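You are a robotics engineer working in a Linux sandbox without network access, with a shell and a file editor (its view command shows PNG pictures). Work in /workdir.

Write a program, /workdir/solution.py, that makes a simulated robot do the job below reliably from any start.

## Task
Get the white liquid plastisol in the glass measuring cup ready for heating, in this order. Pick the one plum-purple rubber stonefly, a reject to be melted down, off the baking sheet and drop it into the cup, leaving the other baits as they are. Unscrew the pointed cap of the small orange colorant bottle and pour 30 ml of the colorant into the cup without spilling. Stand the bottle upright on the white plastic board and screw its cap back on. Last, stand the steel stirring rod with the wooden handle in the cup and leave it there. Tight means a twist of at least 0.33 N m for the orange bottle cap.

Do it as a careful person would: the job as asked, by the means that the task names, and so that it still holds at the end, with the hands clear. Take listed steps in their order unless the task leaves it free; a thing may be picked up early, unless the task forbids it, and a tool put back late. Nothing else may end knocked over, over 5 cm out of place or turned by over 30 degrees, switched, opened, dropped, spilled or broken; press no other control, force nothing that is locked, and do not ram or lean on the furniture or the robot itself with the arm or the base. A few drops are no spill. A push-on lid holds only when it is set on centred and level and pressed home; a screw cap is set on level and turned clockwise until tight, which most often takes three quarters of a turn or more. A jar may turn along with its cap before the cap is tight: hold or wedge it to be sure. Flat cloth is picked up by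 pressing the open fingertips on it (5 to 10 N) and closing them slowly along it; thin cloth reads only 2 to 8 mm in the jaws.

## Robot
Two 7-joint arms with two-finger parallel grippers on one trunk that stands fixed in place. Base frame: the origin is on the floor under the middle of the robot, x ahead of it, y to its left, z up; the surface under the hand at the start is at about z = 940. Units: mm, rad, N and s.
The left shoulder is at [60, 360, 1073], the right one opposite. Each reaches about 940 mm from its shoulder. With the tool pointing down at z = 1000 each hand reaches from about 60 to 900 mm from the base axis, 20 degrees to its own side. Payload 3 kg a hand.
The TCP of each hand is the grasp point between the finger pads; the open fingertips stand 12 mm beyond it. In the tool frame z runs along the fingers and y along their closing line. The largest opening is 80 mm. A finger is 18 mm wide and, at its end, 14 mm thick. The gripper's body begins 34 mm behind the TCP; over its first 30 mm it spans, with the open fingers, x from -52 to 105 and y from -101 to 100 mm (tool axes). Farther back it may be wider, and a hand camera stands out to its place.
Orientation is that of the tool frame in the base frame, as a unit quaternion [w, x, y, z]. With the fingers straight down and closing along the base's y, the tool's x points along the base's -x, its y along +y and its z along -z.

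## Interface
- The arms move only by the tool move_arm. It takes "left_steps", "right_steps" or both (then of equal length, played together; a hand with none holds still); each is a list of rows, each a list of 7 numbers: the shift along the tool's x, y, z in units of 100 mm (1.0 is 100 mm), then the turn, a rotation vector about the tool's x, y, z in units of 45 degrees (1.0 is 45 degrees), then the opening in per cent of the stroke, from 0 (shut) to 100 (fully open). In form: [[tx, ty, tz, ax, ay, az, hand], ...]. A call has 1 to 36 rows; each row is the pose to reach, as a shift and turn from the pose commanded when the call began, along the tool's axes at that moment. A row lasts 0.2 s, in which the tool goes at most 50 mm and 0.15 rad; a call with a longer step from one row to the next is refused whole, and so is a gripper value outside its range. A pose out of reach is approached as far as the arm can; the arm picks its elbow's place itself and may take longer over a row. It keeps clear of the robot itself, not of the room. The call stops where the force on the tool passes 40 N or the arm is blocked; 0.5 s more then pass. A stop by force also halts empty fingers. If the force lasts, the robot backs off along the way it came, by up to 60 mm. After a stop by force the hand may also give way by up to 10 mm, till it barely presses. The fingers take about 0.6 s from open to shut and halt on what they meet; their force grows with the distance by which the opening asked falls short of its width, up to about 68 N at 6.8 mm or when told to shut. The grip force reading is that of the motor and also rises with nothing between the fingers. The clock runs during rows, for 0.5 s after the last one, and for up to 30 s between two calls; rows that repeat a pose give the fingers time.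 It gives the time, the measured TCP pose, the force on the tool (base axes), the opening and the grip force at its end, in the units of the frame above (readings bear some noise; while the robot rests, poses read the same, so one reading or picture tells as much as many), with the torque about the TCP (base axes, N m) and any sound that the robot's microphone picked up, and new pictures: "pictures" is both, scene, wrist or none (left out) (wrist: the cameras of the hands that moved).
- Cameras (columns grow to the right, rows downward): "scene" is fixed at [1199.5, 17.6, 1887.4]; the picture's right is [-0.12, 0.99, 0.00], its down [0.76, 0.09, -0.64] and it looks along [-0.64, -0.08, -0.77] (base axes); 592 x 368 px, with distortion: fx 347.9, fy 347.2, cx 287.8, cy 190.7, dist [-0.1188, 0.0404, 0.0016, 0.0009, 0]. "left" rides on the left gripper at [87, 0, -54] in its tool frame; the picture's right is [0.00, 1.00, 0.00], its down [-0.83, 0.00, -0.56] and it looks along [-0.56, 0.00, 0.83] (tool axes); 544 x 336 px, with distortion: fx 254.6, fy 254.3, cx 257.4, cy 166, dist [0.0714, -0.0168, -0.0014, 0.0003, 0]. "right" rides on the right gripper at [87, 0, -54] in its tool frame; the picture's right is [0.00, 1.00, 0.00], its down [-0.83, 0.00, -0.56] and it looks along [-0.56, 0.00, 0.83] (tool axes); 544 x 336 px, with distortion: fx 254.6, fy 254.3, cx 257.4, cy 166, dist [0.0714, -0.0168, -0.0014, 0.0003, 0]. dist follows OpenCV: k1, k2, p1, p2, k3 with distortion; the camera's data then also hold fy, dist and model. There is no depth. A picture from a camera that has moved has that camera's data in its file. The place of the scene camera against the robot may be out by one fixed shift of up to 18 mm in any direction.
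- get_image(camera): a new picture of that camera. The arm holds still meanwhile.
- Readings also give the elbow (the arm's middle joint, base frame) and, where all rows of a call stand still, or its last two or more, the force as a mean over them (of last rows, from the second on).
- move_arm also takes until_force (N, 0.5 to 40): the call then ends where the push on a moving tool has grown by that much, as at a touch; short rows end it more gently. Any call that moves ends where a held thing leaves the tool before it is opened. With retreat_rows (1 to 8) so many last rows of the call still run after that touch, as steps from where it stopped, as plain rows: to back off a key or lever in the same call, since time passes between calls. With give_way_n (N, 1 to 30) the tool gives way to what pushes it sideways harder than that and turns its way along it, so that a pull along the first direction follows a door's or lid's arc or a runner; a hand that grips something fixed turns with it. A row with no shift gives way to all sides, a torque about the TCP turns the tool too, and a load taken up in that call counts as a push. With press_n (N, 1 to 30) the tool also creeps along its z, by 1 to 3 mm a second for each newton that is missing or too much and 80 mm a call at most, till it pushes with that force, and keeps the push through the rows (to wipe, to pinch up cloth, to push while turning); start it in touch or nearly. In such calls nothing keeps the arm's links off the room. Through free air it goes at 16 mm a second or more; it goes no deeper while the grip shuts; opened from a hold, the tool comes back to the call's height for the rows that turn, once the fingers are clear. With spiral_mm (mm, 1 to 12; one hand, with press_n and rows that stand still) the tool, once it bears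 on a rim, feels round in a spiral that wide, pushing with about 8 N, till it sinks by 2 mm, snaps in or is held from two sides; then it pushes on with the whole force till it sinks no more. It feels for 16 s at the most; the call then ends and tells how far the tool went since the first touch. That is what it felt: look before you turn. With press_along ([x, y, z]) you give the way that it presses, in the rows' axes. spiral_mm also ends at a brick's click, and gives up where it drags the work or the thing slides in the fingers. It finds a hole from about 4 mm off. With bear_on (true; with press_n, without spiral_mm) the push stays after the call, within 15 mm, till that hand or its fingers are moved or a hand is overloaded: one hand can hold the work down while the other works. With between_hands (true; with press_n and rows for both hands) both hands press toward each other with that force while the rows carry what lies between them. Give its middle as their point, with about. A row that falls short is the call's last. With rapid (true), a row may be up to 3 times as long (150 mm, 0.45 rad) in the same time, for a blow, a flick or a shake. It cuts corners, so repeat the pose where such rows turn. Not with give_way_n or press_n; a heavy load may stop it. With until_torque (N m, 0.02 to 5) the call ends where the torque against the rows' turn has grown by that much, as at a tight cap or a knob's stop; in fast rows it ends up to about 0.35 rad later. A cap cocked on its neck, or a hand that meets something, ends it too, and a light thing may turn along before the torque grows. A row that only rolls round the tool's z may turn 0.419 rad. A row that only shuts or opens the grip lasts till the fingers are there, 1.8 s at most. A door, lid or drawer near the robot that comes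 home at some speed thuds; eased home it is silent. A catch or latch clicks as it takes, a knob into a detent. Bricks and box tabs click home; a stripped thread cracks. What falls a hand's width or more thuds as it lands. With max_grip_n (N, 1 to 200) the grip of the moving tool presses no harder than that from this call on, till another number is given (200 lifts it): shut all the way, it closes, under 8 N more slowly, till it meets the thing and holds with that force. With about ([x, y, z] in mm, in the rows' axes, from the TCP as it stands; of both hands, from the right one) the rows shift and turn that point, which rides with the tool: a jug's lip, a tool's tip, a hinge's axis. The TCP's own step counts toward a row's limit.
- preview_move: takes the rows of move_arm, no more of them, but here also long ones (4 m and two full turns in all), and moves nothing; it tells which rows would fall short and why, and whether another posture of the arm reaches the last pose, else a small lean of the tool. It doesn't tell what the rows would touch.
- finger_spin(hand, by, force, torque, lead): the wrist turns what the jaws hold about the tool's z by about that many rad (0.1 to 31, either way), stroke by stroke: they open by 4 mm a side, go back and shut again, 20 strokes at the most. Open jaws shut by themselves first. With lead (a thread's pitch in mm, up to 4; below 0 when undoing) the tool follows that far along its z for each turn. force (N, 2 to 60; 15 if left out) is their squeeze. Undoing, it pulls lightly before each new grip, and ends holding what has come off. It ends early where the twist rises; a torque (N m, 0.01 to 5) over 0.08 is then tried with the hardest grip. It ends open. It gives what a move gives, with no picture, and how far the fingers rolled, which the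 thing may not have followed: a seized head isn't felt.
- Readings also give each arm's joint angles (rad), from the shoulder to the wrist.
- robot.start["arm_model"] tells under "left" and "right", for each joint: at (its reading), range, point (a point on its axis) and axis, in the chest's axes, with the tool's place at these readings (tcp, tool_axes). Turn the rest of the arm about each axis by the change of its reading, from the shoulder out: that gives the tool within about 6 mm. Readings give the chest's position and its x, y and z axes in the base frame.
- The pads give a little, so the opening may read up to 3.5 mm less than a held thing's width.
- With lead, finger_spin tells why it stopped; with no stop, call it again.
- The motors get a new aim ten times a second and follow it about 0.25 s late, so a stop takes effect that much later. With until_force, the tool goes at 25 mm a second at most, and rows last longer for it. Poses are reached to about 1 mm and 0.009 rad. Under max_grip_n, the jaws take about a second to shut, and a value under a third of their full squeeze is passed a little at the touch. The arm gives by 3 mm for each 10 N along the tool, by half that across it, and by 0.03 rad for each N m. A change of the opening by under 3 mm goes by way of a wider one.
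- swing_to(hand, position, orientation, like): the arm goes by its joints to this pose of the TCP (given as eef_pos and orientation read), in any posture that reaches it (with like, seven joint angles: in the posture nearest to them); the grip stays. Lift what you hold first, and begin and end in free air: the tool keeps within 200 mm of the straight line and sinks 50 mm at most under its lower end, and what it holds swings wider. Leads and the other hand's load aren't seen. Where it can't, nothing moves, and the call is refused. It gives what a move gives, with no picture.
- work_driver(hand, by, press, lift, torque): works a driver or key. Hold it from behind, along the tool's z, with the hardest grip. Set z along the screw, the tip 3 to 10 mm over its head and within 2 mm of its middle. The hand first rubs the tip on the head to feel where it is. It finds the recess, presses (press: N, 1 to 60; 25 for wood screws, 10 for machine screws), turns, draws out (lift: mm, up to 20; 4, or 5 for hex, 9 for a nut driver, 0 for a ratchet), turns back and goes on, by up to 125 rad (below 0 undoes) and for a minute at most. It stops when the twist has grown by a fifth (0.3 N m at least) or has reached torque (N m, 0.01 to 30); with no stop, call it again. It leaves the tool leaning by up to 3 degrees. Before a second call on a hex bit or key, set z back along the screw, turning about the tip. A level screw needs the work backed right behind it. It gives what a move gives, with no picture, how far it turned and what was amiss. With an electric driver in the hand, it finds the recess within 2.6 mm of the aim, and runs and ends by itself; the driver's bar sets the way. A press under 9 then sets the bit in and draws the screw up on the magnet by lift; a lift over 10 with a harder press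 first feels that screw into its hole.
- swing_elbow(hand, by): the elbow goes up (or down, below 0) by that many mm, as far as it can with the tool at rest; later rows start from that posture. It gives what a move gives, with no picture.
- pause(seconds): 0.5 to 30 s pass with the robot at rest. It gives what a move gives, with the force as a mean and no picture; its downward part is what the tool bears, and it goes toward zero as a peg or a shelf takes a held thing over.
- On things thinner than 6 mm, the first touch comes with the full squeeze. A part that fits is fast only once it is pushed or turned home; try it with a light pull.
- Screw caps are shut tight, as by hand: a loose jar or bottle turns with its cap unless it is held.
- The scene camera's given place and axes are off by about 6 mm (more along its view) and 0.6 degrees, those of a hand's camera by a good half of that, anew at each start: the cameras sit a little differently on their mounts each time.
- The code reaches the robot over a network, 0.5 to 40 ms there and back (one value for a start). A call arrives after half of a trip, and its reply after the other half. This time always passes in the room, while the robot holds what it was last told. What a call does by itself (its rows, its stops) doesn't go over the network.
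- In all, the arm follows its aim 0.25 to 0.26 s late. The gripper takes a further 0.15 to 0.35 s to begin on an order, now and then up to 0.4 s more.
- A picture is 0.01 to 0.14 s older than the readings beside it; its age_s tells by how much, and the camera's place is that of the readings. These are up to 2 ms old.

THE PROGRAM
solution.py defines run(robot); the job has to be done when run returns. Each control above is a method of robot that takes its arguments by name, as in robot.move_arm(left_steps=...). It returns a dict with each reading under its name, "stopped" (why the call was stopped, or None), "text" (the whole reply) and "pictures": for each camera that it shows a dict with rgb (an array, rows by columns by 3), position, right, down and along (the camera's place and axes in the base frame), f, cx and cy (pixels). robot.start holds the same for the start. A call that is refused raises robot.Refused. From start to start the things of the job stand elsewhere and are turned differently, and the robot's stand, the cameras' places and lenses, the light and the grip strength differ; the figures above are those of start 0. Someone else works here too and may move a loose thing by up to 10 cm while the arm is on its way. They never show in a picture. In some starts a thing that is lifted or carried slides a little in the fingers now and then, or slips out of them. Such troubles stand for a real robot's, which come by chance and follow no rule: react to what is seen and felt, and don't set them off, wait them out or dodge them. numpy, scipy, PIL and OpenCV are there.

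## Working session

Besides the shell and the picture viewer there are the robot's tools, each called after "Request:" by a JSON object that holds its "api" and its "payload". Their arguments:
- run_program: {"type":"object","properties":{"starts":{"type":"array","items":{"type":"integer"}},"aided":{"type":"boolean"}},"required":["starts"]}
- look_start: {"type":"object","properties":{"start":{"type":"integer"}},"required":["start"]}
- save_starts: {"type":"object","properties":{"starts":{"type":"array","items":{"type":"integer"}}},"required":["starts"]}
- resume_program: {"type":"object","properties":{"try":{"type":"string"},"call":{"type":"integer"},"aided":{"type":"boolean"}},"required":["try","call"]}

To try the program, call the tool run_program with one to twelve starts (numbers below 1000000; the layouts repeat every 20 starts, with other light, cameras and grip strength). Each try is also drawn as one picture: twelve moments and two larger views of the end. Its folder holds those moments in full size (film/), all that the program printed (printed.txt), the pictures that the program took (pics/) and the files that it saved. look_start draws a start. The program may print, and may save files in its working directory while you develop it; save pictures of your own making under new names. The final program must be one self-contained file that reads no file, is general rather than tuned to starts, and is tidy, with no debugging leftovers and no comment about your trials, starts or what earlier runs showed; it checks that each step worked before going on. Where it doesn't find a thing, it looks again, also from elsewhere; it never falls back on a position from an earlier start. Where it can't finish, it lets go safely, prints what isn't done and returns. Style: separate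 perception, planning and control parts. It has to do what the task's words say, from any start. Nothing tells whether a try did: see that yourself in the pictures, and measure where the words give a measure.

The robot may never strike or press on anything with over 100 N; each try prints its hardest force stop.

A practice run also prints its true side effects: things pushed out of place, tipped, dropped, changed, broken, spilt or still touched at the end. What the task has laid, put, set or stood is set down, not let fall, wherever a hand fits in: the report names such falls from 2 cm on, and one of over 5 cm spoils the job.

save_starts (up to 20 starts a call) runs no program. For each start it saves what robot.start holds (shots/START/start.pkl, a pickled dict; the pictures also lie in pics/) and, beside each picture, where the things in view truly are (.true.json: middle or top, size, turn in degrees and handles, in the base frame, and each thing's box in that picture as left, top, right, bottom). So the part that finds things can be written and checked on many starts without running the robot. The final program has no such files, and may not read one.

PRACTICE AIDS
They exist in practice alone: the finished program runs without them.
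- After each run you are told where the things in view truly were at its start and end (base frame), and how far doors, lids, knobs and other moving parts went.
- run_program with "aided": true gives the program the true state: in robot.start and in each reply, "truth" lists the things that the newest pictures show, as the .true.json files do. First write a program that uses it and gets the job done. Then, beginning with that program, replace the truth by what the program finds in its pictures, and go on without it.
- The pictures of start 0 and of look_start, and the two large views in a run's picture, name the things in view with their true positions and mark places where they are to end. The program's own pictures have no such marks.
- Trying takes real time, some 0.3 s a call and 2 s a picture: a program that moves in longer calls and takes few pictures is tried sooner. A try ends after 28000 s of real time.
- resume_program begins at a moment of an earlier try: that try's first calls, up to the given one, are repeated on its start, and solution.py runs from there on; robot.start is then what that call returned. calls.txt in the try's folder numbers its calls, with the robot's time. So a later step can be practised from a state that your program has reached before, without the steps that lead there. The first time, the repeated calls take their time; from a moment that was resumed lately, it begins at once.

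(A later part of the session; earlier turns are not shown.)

View /tmp/m1.png

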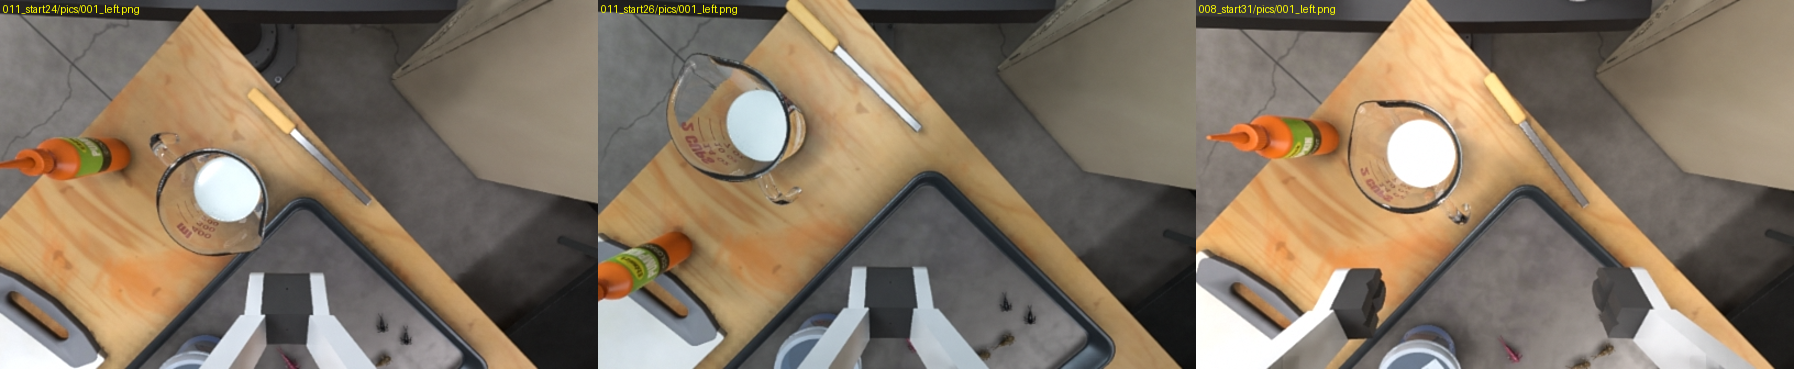

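```bash
cd /workdir; ls; ls src dev runs; cat src/p0_head.py; cat src/p1_see.py
```

```text
dev
dump.py
pics
runs
shots
solution.py
src
start0
dev:
__pycache__
build.py
data.py
k1.py
k2.py
lib0.py
mont.py
sol.py
t1.py
t2.py
t3.py
vis0.py

runs:
002_start0
003_start0
004_start0
005_start0
006_start0
007_start0
008_start21
008_start23
008_start25
008_start28
008_start31
008_start33
009_start0
010_start0
011_start22
011_start24
011_start26
011_start27
011_start32
011_start33

src:
p0_head.py
p1_see.py
p2_plan.py
"""Get the plastisol in the measuring cup ready for heating.

The plum stonefly is dropped into the cup, 30 ml of colorant are poured in, the bottle is stood
on the board and capped, and the stirring rod is stood in the cup. Units: mm, rad, N and s.
"""
from dataclasses import dataclass
from itertools import combinations, product

import cv2
import numpy as np
from scipy import ndimage
from scipy.optimize import least_squares
from scipy.spatial.transform import Rotation

# Sizes of the things; heights are given above what they stand on.
TABLE_Z = 940.0
CUP_HEIGHT, CUP_RIM_RADIUS, CUP_FLOOR = 116.0, 53.0, 4.0
LIQUID_HEIGHT, LIQUID_RADIUS = 37.0, 41.5
TUB_HEIGHT, TUB_RADIUS = 65.0, 57.0
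BOARD_HEIGHT, BOARD_WIDTH = 11.0, 225.0
FLY_HEIGHT = 8.0
ROD_STEEL, ROD_HANDLE, ROD_AXIS_HEIGHT = 150.0, 72.0, 8.0
BOTTLE_RADIUS, MOUTH_HEIGHT, MOUTH_RADIUS, BOTTLE_HEIGHT = 22.0, 126.0, 8.8, 161.0
BODY_OUTLINE = [(20, 0), (21.4, 3), (21.7, 76), (21.1, 98), (10.4, 111.3), (8.8, 113.7), (11.7, 114), (11.7, 115), (8.8, 115.3)]
NECK_OUTLINE = [(MOUTH_RADIUS, MOUTH_HEIGHT)]
CAP_OUTLINE = [(11.8, 118.5), (11.8, 128.3), (11, 129), (5, 129), (1.3, BOTTLE_HEIGHT)]

CAMERA_IN_TOOL = np.array([87.0, 0.0, -54.0])
CAMERA_AXES_IN_TOOL = np.array([[0.0, -0.83, -0.56], [1.0, 0.0, 0.0], [0.0, -0.56, 0.83]])
UP = np.array([0.0, 0.0, 1.0])
deg = np.radians


def heading(angle):
    return np.array([np.cos(angle), np.sin(angle), 0.0])


def bearing(vector):
    return float(np.arctan2(vector[1], vector[0]))


def wrap(angle):
    return (angle + np.pi) % (2 * np.pi) - np.pi


def at_height(point, z):
    return np.array([point[0], point[1], z], float)


def apart(a, b):
    """Distance of two points as seen from above."""
    return float(np.hypot(a[0] - b[0], a[1] - b[1]))


def turned(rotation_vector):
    return Rotation.from_rotvec(rotation_vector).as_matrix()


# ======================================== Perception ========================================

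class View:
    """A picture of a hand camera with its geometry and its colour measures."""

    def __init__(self, picture, finger_gap, mount_error):
        u, _, v = np.linalg.svd(np.column_stack([picture["right"], picture["down"], picture["along"]]))
        self.given_place = np.array(picture["position"], float), u @ v
        self.correct(mount_error)
        self.matrix = np.array([[picture["f"], 0, picture["cx"]], [0, picture["fy"], picture["cy"]], [0, 0, 1.0]])
        self.distortion = np.array(picture["dist"], float)
        rgb = cv2.GaussianBlur(np.asarray(picture["rgb"], np.float32), (0, 0), 0.6)
        self.rgb = rgb / self._colour_cast(rgb)
        self.fingers = self._finger_mask(finger_gap)
        red, green, blue = np.moveaxis(self.rgb, 2, 0)
        top = self.rgb.max(axis=2)
        self.light = np.log(self.rgb.mean(axis=2) + 8)
        self.white = np.log(self.rgb.min(axis=2) + 8)
        self.saturation = (top - self.rgb.min(axis=2)) / (top + 6)
        self.redness = (red - green) / (red + 6)
        self.blueness = (blue - green) / (top + 6)

    def correct(self, mount_error):
        """Allow for the shift and turn of the camera on its mount, both in the camera's axes."""
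        origin, axes = self.given_place
        self.origin, self.axes = origin + axes @ mount_error[:3], axes @ turned(mount_error[3:])

    @staticmethod
    def _colour_cast(rgb):
        top, low = rgb.max(axis=2), rgb.min(axis=2)
        grey = rgb[(low > 0.72 * top) & (top > 40) & (top < 245)]
        if len(grey) < 2000:
            return np.ones(3, np.float32)
        return np.median(grey / grey.mean(axis=1, keepdims=True), axis=0)

    def _finger_mask(self, gap):
        mask = np.zeros(self.rgb.shape[:2], np.uint8)
        for side in (-1, 1):
            sections = [[(x, side * (gap / 2 + y), z) for x in (-13, 13) for y in span]
                        for z, span in ((14, (-4, 19)), (-12, (-4, 21)), (-30, (0, 30)), (-45, (4, 32)))]
            for near, far in zip(sections, sections[1:]):
                corners = self._pixels((np.array(near + far) - CAMERA_IN_TOOL) @ CAMERA_AXES_IN_TOOL)
                cv2.fillConvexPoly(mask, cv2.convexHull(corners.astype(np.int32)), 1)
        return mask.astype(bool)

    def _pixels(self, local):
        depth = np.maximum(local[..., 2], 1e-3)
        x, y = local[..., 0] / depth, local[..., 1] / depth
        k1, k2, p1, p2 = self.distortion[:4]
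        r2 = np.minimum(x * x + y * y, 2.5)
        gain = 1 + k1 * r2 + k2 * r2 * r2
        xd = x * gain + 2 * p1 * x * y + p2 * (r2 + 2 * x * x)
        yd = y * gain + 2 * p2 * x * y + p1 * (r2 + 2 * y * y)
        pixels = np.stack([xd, yd], axis=-1) * np.diag(self.matrix)[:2] + self.matrix[:2, 2]
        return np.where((x * x + y * y < 6)[..., None], pixels, -1000.0)

    def project(self, points):
        return self._pixels((np.asarray(points, float) - self.origin) @ self.axes)

    def rays(self, pixels):
        flat = cv2.undistortPoints(np.asarray(pixels, float).reshape(-1, 1, 2), self.matrix, self.distortion)
        rays = np.c_[flat.reshape(-1, 2), np.ones(len(flat))] @ self.axes.T
        return rays / np.linalg.norm(rays, axis=1, keepdims=True)

    def on_level(self, pixels, z):
        rays = self.rays(pixels)
        return self.origin + rays * ((z - self.origin[2]) / np.minimum(rays[:, 2:], -1e-3))

    def sample(self, measure, points):
        """The measure at a 2-D array of points in space; NaN where they are not seen."""
        pixels = self.project(points).astype(np.float32)
        image = np.where(self.fingers, np.nan, measure).astype(np.float32)
        return cv2.remap(image, pixels[..., 0], pixels[..., 1], cv2.INTER_LINEAR,
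                         borderMode=cv2.BORDER_CONSTANT, borderValue=np.nan)

    def middle(self, z):
        """The point on the level z that the camera looks at."""
        return self.on_level([self.matrix[:2, 2]], z)[0]


def find_mount_error(views):
    """How a camera sits on its mount, from features that several of its views share; None if they are too few."""
    sift, features = cv2.SIFT_create(contrastThreshold=0.008, enable_precise_upscale=True), []
    for view in views:
        grey = np.clip(view.rgb.mean(axis=2), 0, 255).astype(np.uint8)
        features.append(sift.detectAndCompute(grey, (~view.fingers).astype(np.uint8)))
    pairs = []
    for (a, (points_a, looks_a)), (b, (points_b, looks_b)) in combinations(zip(views, features), 2):
        matches = [best for best, second in cv2.BFMatcher().knnMatch(looks_a, looks_b, k=2)
                   if best.distance < 0.8 * second.distance]
        if matches:
            pairs.append((a, np.array([points_a[m.queryIdx].pt for m in matches]),
                          b, np.array([points_b[m.trainIdx].pt for m in matches])))

    def meet(error):
        """For each match: by how much its rays miss each other (about pixels), their meeting's height, their angle."""
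        for view in views:
            view.correct(error)
        found = []
        for a, pixels_a, b, pixels_b in pairs:
            ray_a, ray_b, base = a.rays(pixels_a), b.rays(pixels_b), b.origin - a.origin
            normal = np.cross(ray_a, ray_b)
            sine = np.linalg.norm(normal, axis=1) + 1e-9
            distance = np.sum(np.cross(base, ray_b) * normal, axis=1) / sine ** 2
            found.append([normal @ base / sine / np.maximum(distance, 150) * a.matrix[0, 0],
                          a.origin[2] + distance * ray_a[:, 2] - TABLE_Z, sine])
        return np.concatenate(found, axis=1)

    error = np.zeros(6)
    wood = np.concatenate([a.saturation[tuple(pixels.astype(int).T[::-1])] > 0.3 for a, pixels, _, _ in pairs])
    for miss_limit, height_limit, softness in ((20.0, 0.0, 3.0), (4.0, 12.0, 1.0), (1.5, 5.0, 0.4)):
        miss, height, sine = meet(error)
        kept = (np.abs(miss) < miss_limit) & (np.abs(height) < 1000) & (sine > 0.08)
        on_table = kept & wood & (np.abs(height) < height_limit)

        def residuals(values):
            miss, height, sine = meet(values)
            return np.r_[miss[kept], 0.6 * (height * sine)[on_table], 0.3 * values / ([4.0] * 3 + [0.007] * 3)]

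        error = least_squares(residuals, error, loss="cauchy", f_scale=softness, x_scale=[1] * 3 + [0.003] * 3).x
    meet(error)
    DEBUG(kept.sum(), on_table.sum())
    return error if kept.sum() >= 40 else None


def level_grid(centre, reach, step, yaw=0.0):
    """A square of points round centre; the second index runs along yaw."""
    ticks = np.arange(-round(reach / step), round(reach / step) + 1) * step
    return centre + ticks[None, :, None] * heading(yaw) + ticks[:, None, None] * heading(yaw + np.pi / 2)


def evidence(contrast, full):
    """A contrast as a number from 0 (none, or not seen) to 1 (full)."""
    return np.clip(np.nan_to_num(contrast) / full, 0, 1)


def ring_score(view, measure, centre, reach, step, radii, contrast):
    """For each point of the grid, the mean over the circle of contrast(measure at each of radii)."""
    margin, size = int(max(radii) / step) + 2, 2 * round(reach / step) + 1
    plan = view.sample(measure, level_grid(centre, (size // 2 + margin) * step, step))
    angles = np.linspace(0, 2 * np.pi, 60, endpoint=False)
    total = np.zeros((size, size))
    for angle in angles:
        corners = [np.round(margin + radius / step * heading(angle)).astype(int) for radius in radii]
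        total += contrast(*[plan[j:j + size, i:i + size] for i, j, _ in corners])
    return total / len(angles)


def best_on_grid(score, centre, reach):
    """Coarse-to-fine search for the greatest score(centre, reach, step): (point, its score)."""
    for step in (2.0, 0.5):
        scores = ndimage.gaussian_filter(score(centre, reach, step), 1.0 / step)
        index = np.unravel_index(scores.argmax(), scores.shape)
        centre, reach = level_grid(centre, reach, step)[index], 5.0
    return centre, float(scores[index])


def find_cup(view, near=None, reach=400.0):
    """The cup's axis by its dark rim and its pale liquid: (point on the table, score up to 2)."""
    def score(centre, half, step):
        rim = ring_score(view, view.light, at_height(centre, TABLE_Z + CUP_HEIGHT), half, step,
                         CUP_RIM_RADIUS + np.array([-6, 0, 5]),
                         lambda inner, ring, outer: evidence(np.minimum(inner, outer) - ring, 0.4))
        liquid = ring_score(view, view.white, at_height(centre, TABLE_Z + LIQUID_HEIGHT), half, step,
                            LIQUID_RADIUS + np.array([-6, 6]), lambda inner, outer: evidence(inner - outer, 0.5))
        return rim + liquid

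    return best_on_grid(score, at_height(view.middle(TABLE_Z) if near is None else near, TABLE_Z), reach)


def find_cup_handle(view, axis):
    """The bearing of the cup's handle, which lies opposite the spout, in a view from above."""
    rim = at_height(axis, TABLE_Z + CUP_HEIGHT)
    angles = deg(np.arange(0, 360, 2.0))

    def light(offsets, radii, drop=0.0):
        around = angles[:, None] + offsets
        return view.sample(view.light, rim + np.stack(
            [radii * np.cos(around), radii * np.sin(around), np.full(around.shape, -drop)], axis=-1))

    def dark_line(offsets, radii, width):
        sides = np.minimum(light(offsets, radii - width), light(offsets, radii + width))
        return evidence(sides - light(offsets, radii), 0.3).mean(axis=1)

    lip = deg(np.arange(-14, 15, 2.0))
    lip_radii = 64.5 - 7.5 * (np.abs(lip) / deg(14)) ** 1.4
    spout = np.max([dark_line(lip + np.pi, lip_radii + shift, 2.0) for shift in (-1, 0, 1)], axis=0)
    spout -= dark_line(lip + np.pi, np.full(len(lip), CUP_RIM_RADIUS), 5.5)
    radii = np.arange(60.0, 92.0, 2.0)
    strips = np.array([light(offset / radii, radii, 10.0) for offset in np.arange(-6.0, 6.1, 1.5)])
    handle = evidence(np.abs(np.diff(strips, axis=0)), 0.2).mean(axis=(0, 2))
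    return float(angles[ndimage.gaussian_filter1d(spout + handle, 1.5, mode="wrap").argmax()])


def find_tub(view):
    """The axis of the bait tub by the white ring of its lid, or None."""
    def score(centre, half, step):
        return ring_score(view, view.white, centre, half, step, (40, 52, 63),
                          lambda inner, ring, outer: evidence(ring - np.maximum(inner, outer), 0.3))

    axis, quality = best_on_grid(score, view.middle(TABLE_Z + TUB_HEIGHT), 300.0)
    return at_height(axis, TABLE_Z) if quality > 0.45 else None


@dataclass
class Lying:
    """A thing that lies flat: a point of it and the direction in which it points."""
    point: np.ndarray
    yaw: float


def find_board(view):
    """The middle and the long direction of the white board, or None if it is not wholly in view."""
    step = 2.0
    grid = level_grid(view.middle(TABLE_Z + BOARD_HEIGHT), 450.0, step)
    white = view.sample(view.white, grid)
    bright = (white > np.nanpercentile(white, 96) - 0.35) & (view.sample(view.saturation, grid) < 0.2)
    labels, count = ndimage.label(ndimage.binary_opening(bright, iterations=3))
    for label in range(1, count + 1):
        points = grid[labels == label][:, :2].astype(np.float32)
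        centre, sides, angle = cv2.minAreaRect(points)
        if abs(min(sides) - BOARD_WIDTH) < 20 and 260 < max(sides) < 420 and len(points) * step ** 2 > 50000:
            return Lying(at_height(points.mean(axis=0), TABLE_Z + BOARD_HEIGHT),
                         deg(angle + (90 if sides[1] > sides[0] else 0)))
    return None


def find_fly(view, cup=None):
    """The thick part and the direction of the plum stonefly, or None. The cup's red print is left out."""
    plum = (view.redness > 0.3) & (view.blueness > 0.03) & (view.rgb[..., 0] > 1.15 * view.rgb[..., 2]) & ~view.fingers
    if cup is not None:
        outline = view.project([cup + 62 * heading(a) + z * UP for a in np.arange(0, 6.3, 0.3) for z in (0, CUP_HEIGHT)])
        outline = outline[outline[:, 0] > -1000]
        if len(outline) > 2:
            plum &= cv2.fillConvexPoly(np.zeros(plum.shape, np.uint8), cv2.convexHull(outline.astype(np.int32)), 1) == 0
    labels, count = ndimage.label(ndimage.binary_dilation(plum, iterations=2))
    best, most = None, 0.0
    for label in range(1, count + 1):
        pixels = np.argwhere(plum & (labels == label))[:, ::-1]
        if len(pixels) < 10:
            continue
        points = view.on_level(pixels, TABLE_Z + FLY_HEIGHT)
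        centre = points.mean(axis=0)
        spreads, directions = np.linalg.eigh(np.cov(points[:, :2].T))
        area = len(pixels) * (np.linalg.norm(centre - view.origin) / view.matrix[0, 0]) ** 2
        strength = area * view.blueness[pixels[:, 1], pixels[:, 0]].mean()
        if 3.5 < np.sqrt(spreads[1]) < 18 and 40 < area < 600 and strength > most:
            best, most = Lying(centre, bearing(directions[:, 1])), strength
    return best


def find_clutter(view, fly):
    """Points of other small things that lie round the fly."""
    grid = level_grid(fly.point, 60.0, 1.0, fly.yaw)
    light = view.sample(view.light, grid)
    seen = np.isfinite(light)
    light = np.where(seen, light, np.nanmedian(light))
    odd = np.abs(light - ndimage.median_filter(light, 21)) > 0.25
    odd = ndimage.binary_opening(odd & ndimage.binary_erosion(seen, iterations=4))
    odd[60 - 11:60 + 12, 60 - 30:60 + 31] = False
    return grid[odd][::4]


def find_rod(view, near=None, reach=300.0):
    """The joint of steel and handle and the direction of the steel's tip: (Lying, score up to 3)."""
    def search(centre, half, step, yaws):
        def run(image, start, end):
            """Mean of the image from start to end (mm) along the rod."""
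            return np.roll(ndimage.uniform_filter1d(image, round((end - start) / step), axis=1),
                           -round((start + end) / 2 / step), axis=1)

        def beside(image, offset):
            return np.roll(image, -round(offset / step), axis=0)

        best, margin = (None, -np.inf), round(ROD_STEEL / step)
        for yaw in yaws:
            grid = level_grid(centre, half + ROD_STEEL, step, yaw)
            colour, light = view.sample(view.saturation, grid), view.sample(view.light, grid)
            core = (beside(colour, -3) + colour + beside(colour, 3)) / 3
            steel = evidence(np.minimum(beside(colour, -10), beside(colour, 10)) - core, 0.35)
            edges = sum(np.abs(beside(image, 2) - beside(image, -2)) for image in (light, 1.5 * colour))
            edges = ndimage.maximum_filter1d(evidence(edges, 0.25), round(4 / step) + 1, axis=0)
            handle = (beside(edges, -9) + beside(edges, 9)) / 2 * evidence(core - 0.1, 0.15)
            joint = evidence(run(np.nan_to_num(core), -8, -1) - run(np.nan_to_num(core, nan=1), 1, 8), 0.5)
            score = 1.5 * run(steel, 0, ROD_STEEL) + run(handle, -ROD_HANDLE, 0) + 0.5 * joint
            score, grid = (array[margin:-margin, margin:-margin] for array in (score, grid))
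            index = np.unravel_index(ndimage.gaussian_filter(score, 1.0).argmax(), score.shape)
            if score[index] > best[1]:
                best = Lying(grid[index], float(yaw)), float(score[index])
        return best

    level = TABLE_Z + ROD_AXIS_HEIGHT + 3
    rod, _ = search(at_height(view.middle(level) if near is None else near, level), reach, 2.5, deg(np.arange(-180, 180, 4)))
    return search(rod.point, 12.0, 1.0, rod.yaw + deg(np.arange(-4, 4.1, 0.5)))


class Solid:
    """A solid of revolution, given by (radius, height) corners, that can be fitted to its outline in a picture."""
    STEP, MARGIN = 0.25, 30.0

    def __init__(self, corners):
        self.corners = np.array(corners, float)
        self.low, self.high = self.corners[0, 1], self.corners[-1, 1]
        mirrored = np.vstack([self.corners, self.corners[::-1] * [-1, 1]]).astype(np.float32)
        radii = np.arange(0, self.corners[:, 0].max() + self.MARGIN, self.STEP)
        heights = np.arange(self.low - self.MARGIN, self.high + self.MARGIN, self.STEP)
        self.distances = np.array([[-cv2.pointPolygonTest(mirrored, (r, h), True) for h in heights] for r in radii])

    def miss(self, origin, rays, base, axis):
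        """How far each ray passes outside the solid (below 0: how deep inside)."""
        start = origin - base
        rise = rays @ axis
        nearest = (rise * (start @ axis) - rays @ start) / np.maximum(1 - rise ** 2, 0.02)
        along = nearest[:, None] + np.linspace(-14, 14, 57) / np.sqrt(np.maximum(1 - rise ** 2, 0.02))[:, None]
        points = start + along[..., None] * rays[:, None]
        heights = points @ axis
        radii = np.linalg.norm(points - heights[..., None] * axis, axis=2)
        cells = [radii / self.STEP, (heights - self.low + self.MARGIN) / self.STEP]
        return ndimage.map_coordinates(self.distances, cells, order=1, mode="nearest").min(axis=1)

    def outline(self, view, base, axis):
        """Pixels of the outline that the solid has in the view, and their outward normals."""
        across = np.linalg.svd(axis[None])[2][1:]
        circle = np.array([heading(a)[:2] for a in np.linspace(0, 2 * np.pi, 48)]) @ across
        rings = view.project(base + self.corners[:, 1, None, None] * axis + self.corners[:, 0, None, None] * circle)
        mask = np.zeros(2 * np.array(view.light.shape), np.uint8)
        for pair in zip(rings, rings[1:]):
            points = np.vstack(pair)
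            points = points[points[:, 0] > -1000]
            if len(points) > 2:
                cv2.fillConvexPoly(mask, cv2.convexHull(np.round(2 * points).astype(np.int32)), 1)
        contours = cv2.findContours(mask, cv2.RETR_EXTERNAL, cv2.CHAIN_APPROX_NONE)[0]
        if not contours:
            return np.zeros((0, 2)), np.zeros((0, 2))
        pixels = ndimage.gaussian_filter1d(max(contours, key=len)[:, 0] / 2.0, 3, axis=0, mode="wrap")
        normals = (np.roll(pixels, -2, axis=0) - np.roll(pixels, 2, axis=0)) @ [[0, 1], [-1, 0]]
        inside = ((pixels > 3) & (pixels < np.array(view.light.shape[::-1]) - 4)).all(axis=1)
        return pixels[inside][::4], (normals / (np.linalg.norm(normals, axis=1, keepdims=True) + 1e-9))[inside][::4]

    def fit(self, view, pose, spread, searches=(14, 6, 3)):
        """Fit the values of pose(values) -> (base, axis), expected within about spread of 0.

        Returns the base, the axis and the share of the outline that agrees with the picture.
        """
        values, share = np.zeros(len(spread)), 0.0
        for search in searches:
            pixels, normals = self.outline(view, *pose(values))
            rays = edge_rays(view, pixels, normals, search)
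            if len(rays) < 15:
                return *pose(values), 0.0
            scale = view.matrix[0, 0] / np.linalg.norm(pose(values)[0] + self.high * 0.8 * pose(values)[1] - view.origin)
            fit = least_squares(lambda v: np.r_[scale * self.miss(view.origin, rays, *pose(v)), 0.5 * v / spread],
                                values, loss="cauchy", f_scale=search / 6, x_scale=spread, max_nfev=15)
            values, share = fit.x, np.sum(np.abs(fit.fun[:len(rays)]) < 1.2) / len(pixels)
        DEBUG(view, rays, fit.fun[:len(rays)], self.outline(view, *pose(values))[0])
        return *pose(values), share


def bottle_colour(view):
    """How much each pixel looks like the bottle's orange or its label's green, from 0 to 1."""
    orange = evidence(view.redness - 0.3, 0.22) * evidence(view.saturation - 0.45, 0.2)
    green = evidence(0.08 - view.redness, 0.15) * evidence(view.saturation - 0.3, 0.2)
    return np.maximum(orange, green)


def edge_rays(view, pixels, normals, search):
    """Rays through the places, within search pixels along the normals, where the bottle's colour ends."""
    offsets = np.arange(-search - 2, search + 2.01, 0.25)
    lines = (pixels[:, None] + offsets[:, None] * normals[:, None]).astype(np.float32)
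    if not len(lines):
        return np.zeros((0, 3))

    def slope(image):
        values = cv2.remap(image.astype(np.float32), lines[..., 0], lines[..., 1], cv2.INTER_LINEAR,
                           borderMode=cv2.BORDER_REPLICATE)
        return ndimage.gaussian_filter1d(values, 3, axis=1, order=1)

    fall = -slope(bottle_colour(view))
    near_fall = np.abs(offsets - offsets[fall.argmax(axis=1), None]) <= 1.5
    edges = lines[np.arange(len(lines)), (np.linalg.norm(slope(view.rgb), axis=2) * near_fall).argmax(axis=1)]
    edges = edges[fall.max(axis=1) > 0.03]
    return view.rays(edges) if len(edges) else np.zeros((0, 3))


CLOSED_BOTTLE = Solid(BODY_OUTLINE + [(MOUTH_RADIUS, 118)] + CAP_OUTLINE)
OPEN_BOTTLE = Solid(BODY_OUTLINE + NECK_OUTLINE)
CAP = Solid(CAP_OUTLINE)


def find_bottle(view, near=None, reach=350.0):
    """The base of the capped bottle where it stands upright on the table, or None."""
    colour = bottle_colour(view)

    def score(centre, half, step):
        slices = [(8, 20), (25, 20), (100, 18), (108, 12), (125, 11), (140, 3), (152, 2)]
        return np.mean([ndimage.uniform_filter(np.nan_to_num(view.sample(colour, level_grid(centre + z * UP, half, step)), nan=0.4),
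                                               max(1, round(1.7 * radius / step))) for z, radius in slices], axis=0)

    guess, quality = best_on_grid(score, at_height(view.middle(TABLE_Z) if near is None else near, TABLE_Z), reach)
    base, _, share = CLOSED_BOTTLE.fit(view, lambda v: (guess + [v[0], v[1], 0], UP), [10.0, 10.0], (6, 3))
    DEBUG('q %.2f %.2f' % (quality, share))
    return base if quality > 0.65 and share > 0.3 else None


def find_in_fingers(view, solid, tool_position, tool_axes, base, axis):
    """The pose (base, axis, share) of a held solid in the tool's axes, near the given one.

    Between the pads it can slide along them and turn about their closing line.
    """
    def pose(values):
        turn = turned([0, values[2], 0])
        return tool_position + tool_axes @ (turn @ base + [values[0], values[3], values[1]]), tool_axes @ turn @ axis

    found_base, found_axis, share = solid.fit(view, pose, [8.0, 8.0, 0.15, 1.0], (30, 14, 6, 3))
    return (found_base - tool_position) @ tool_axes, found_axis @ tool_axes, share
```

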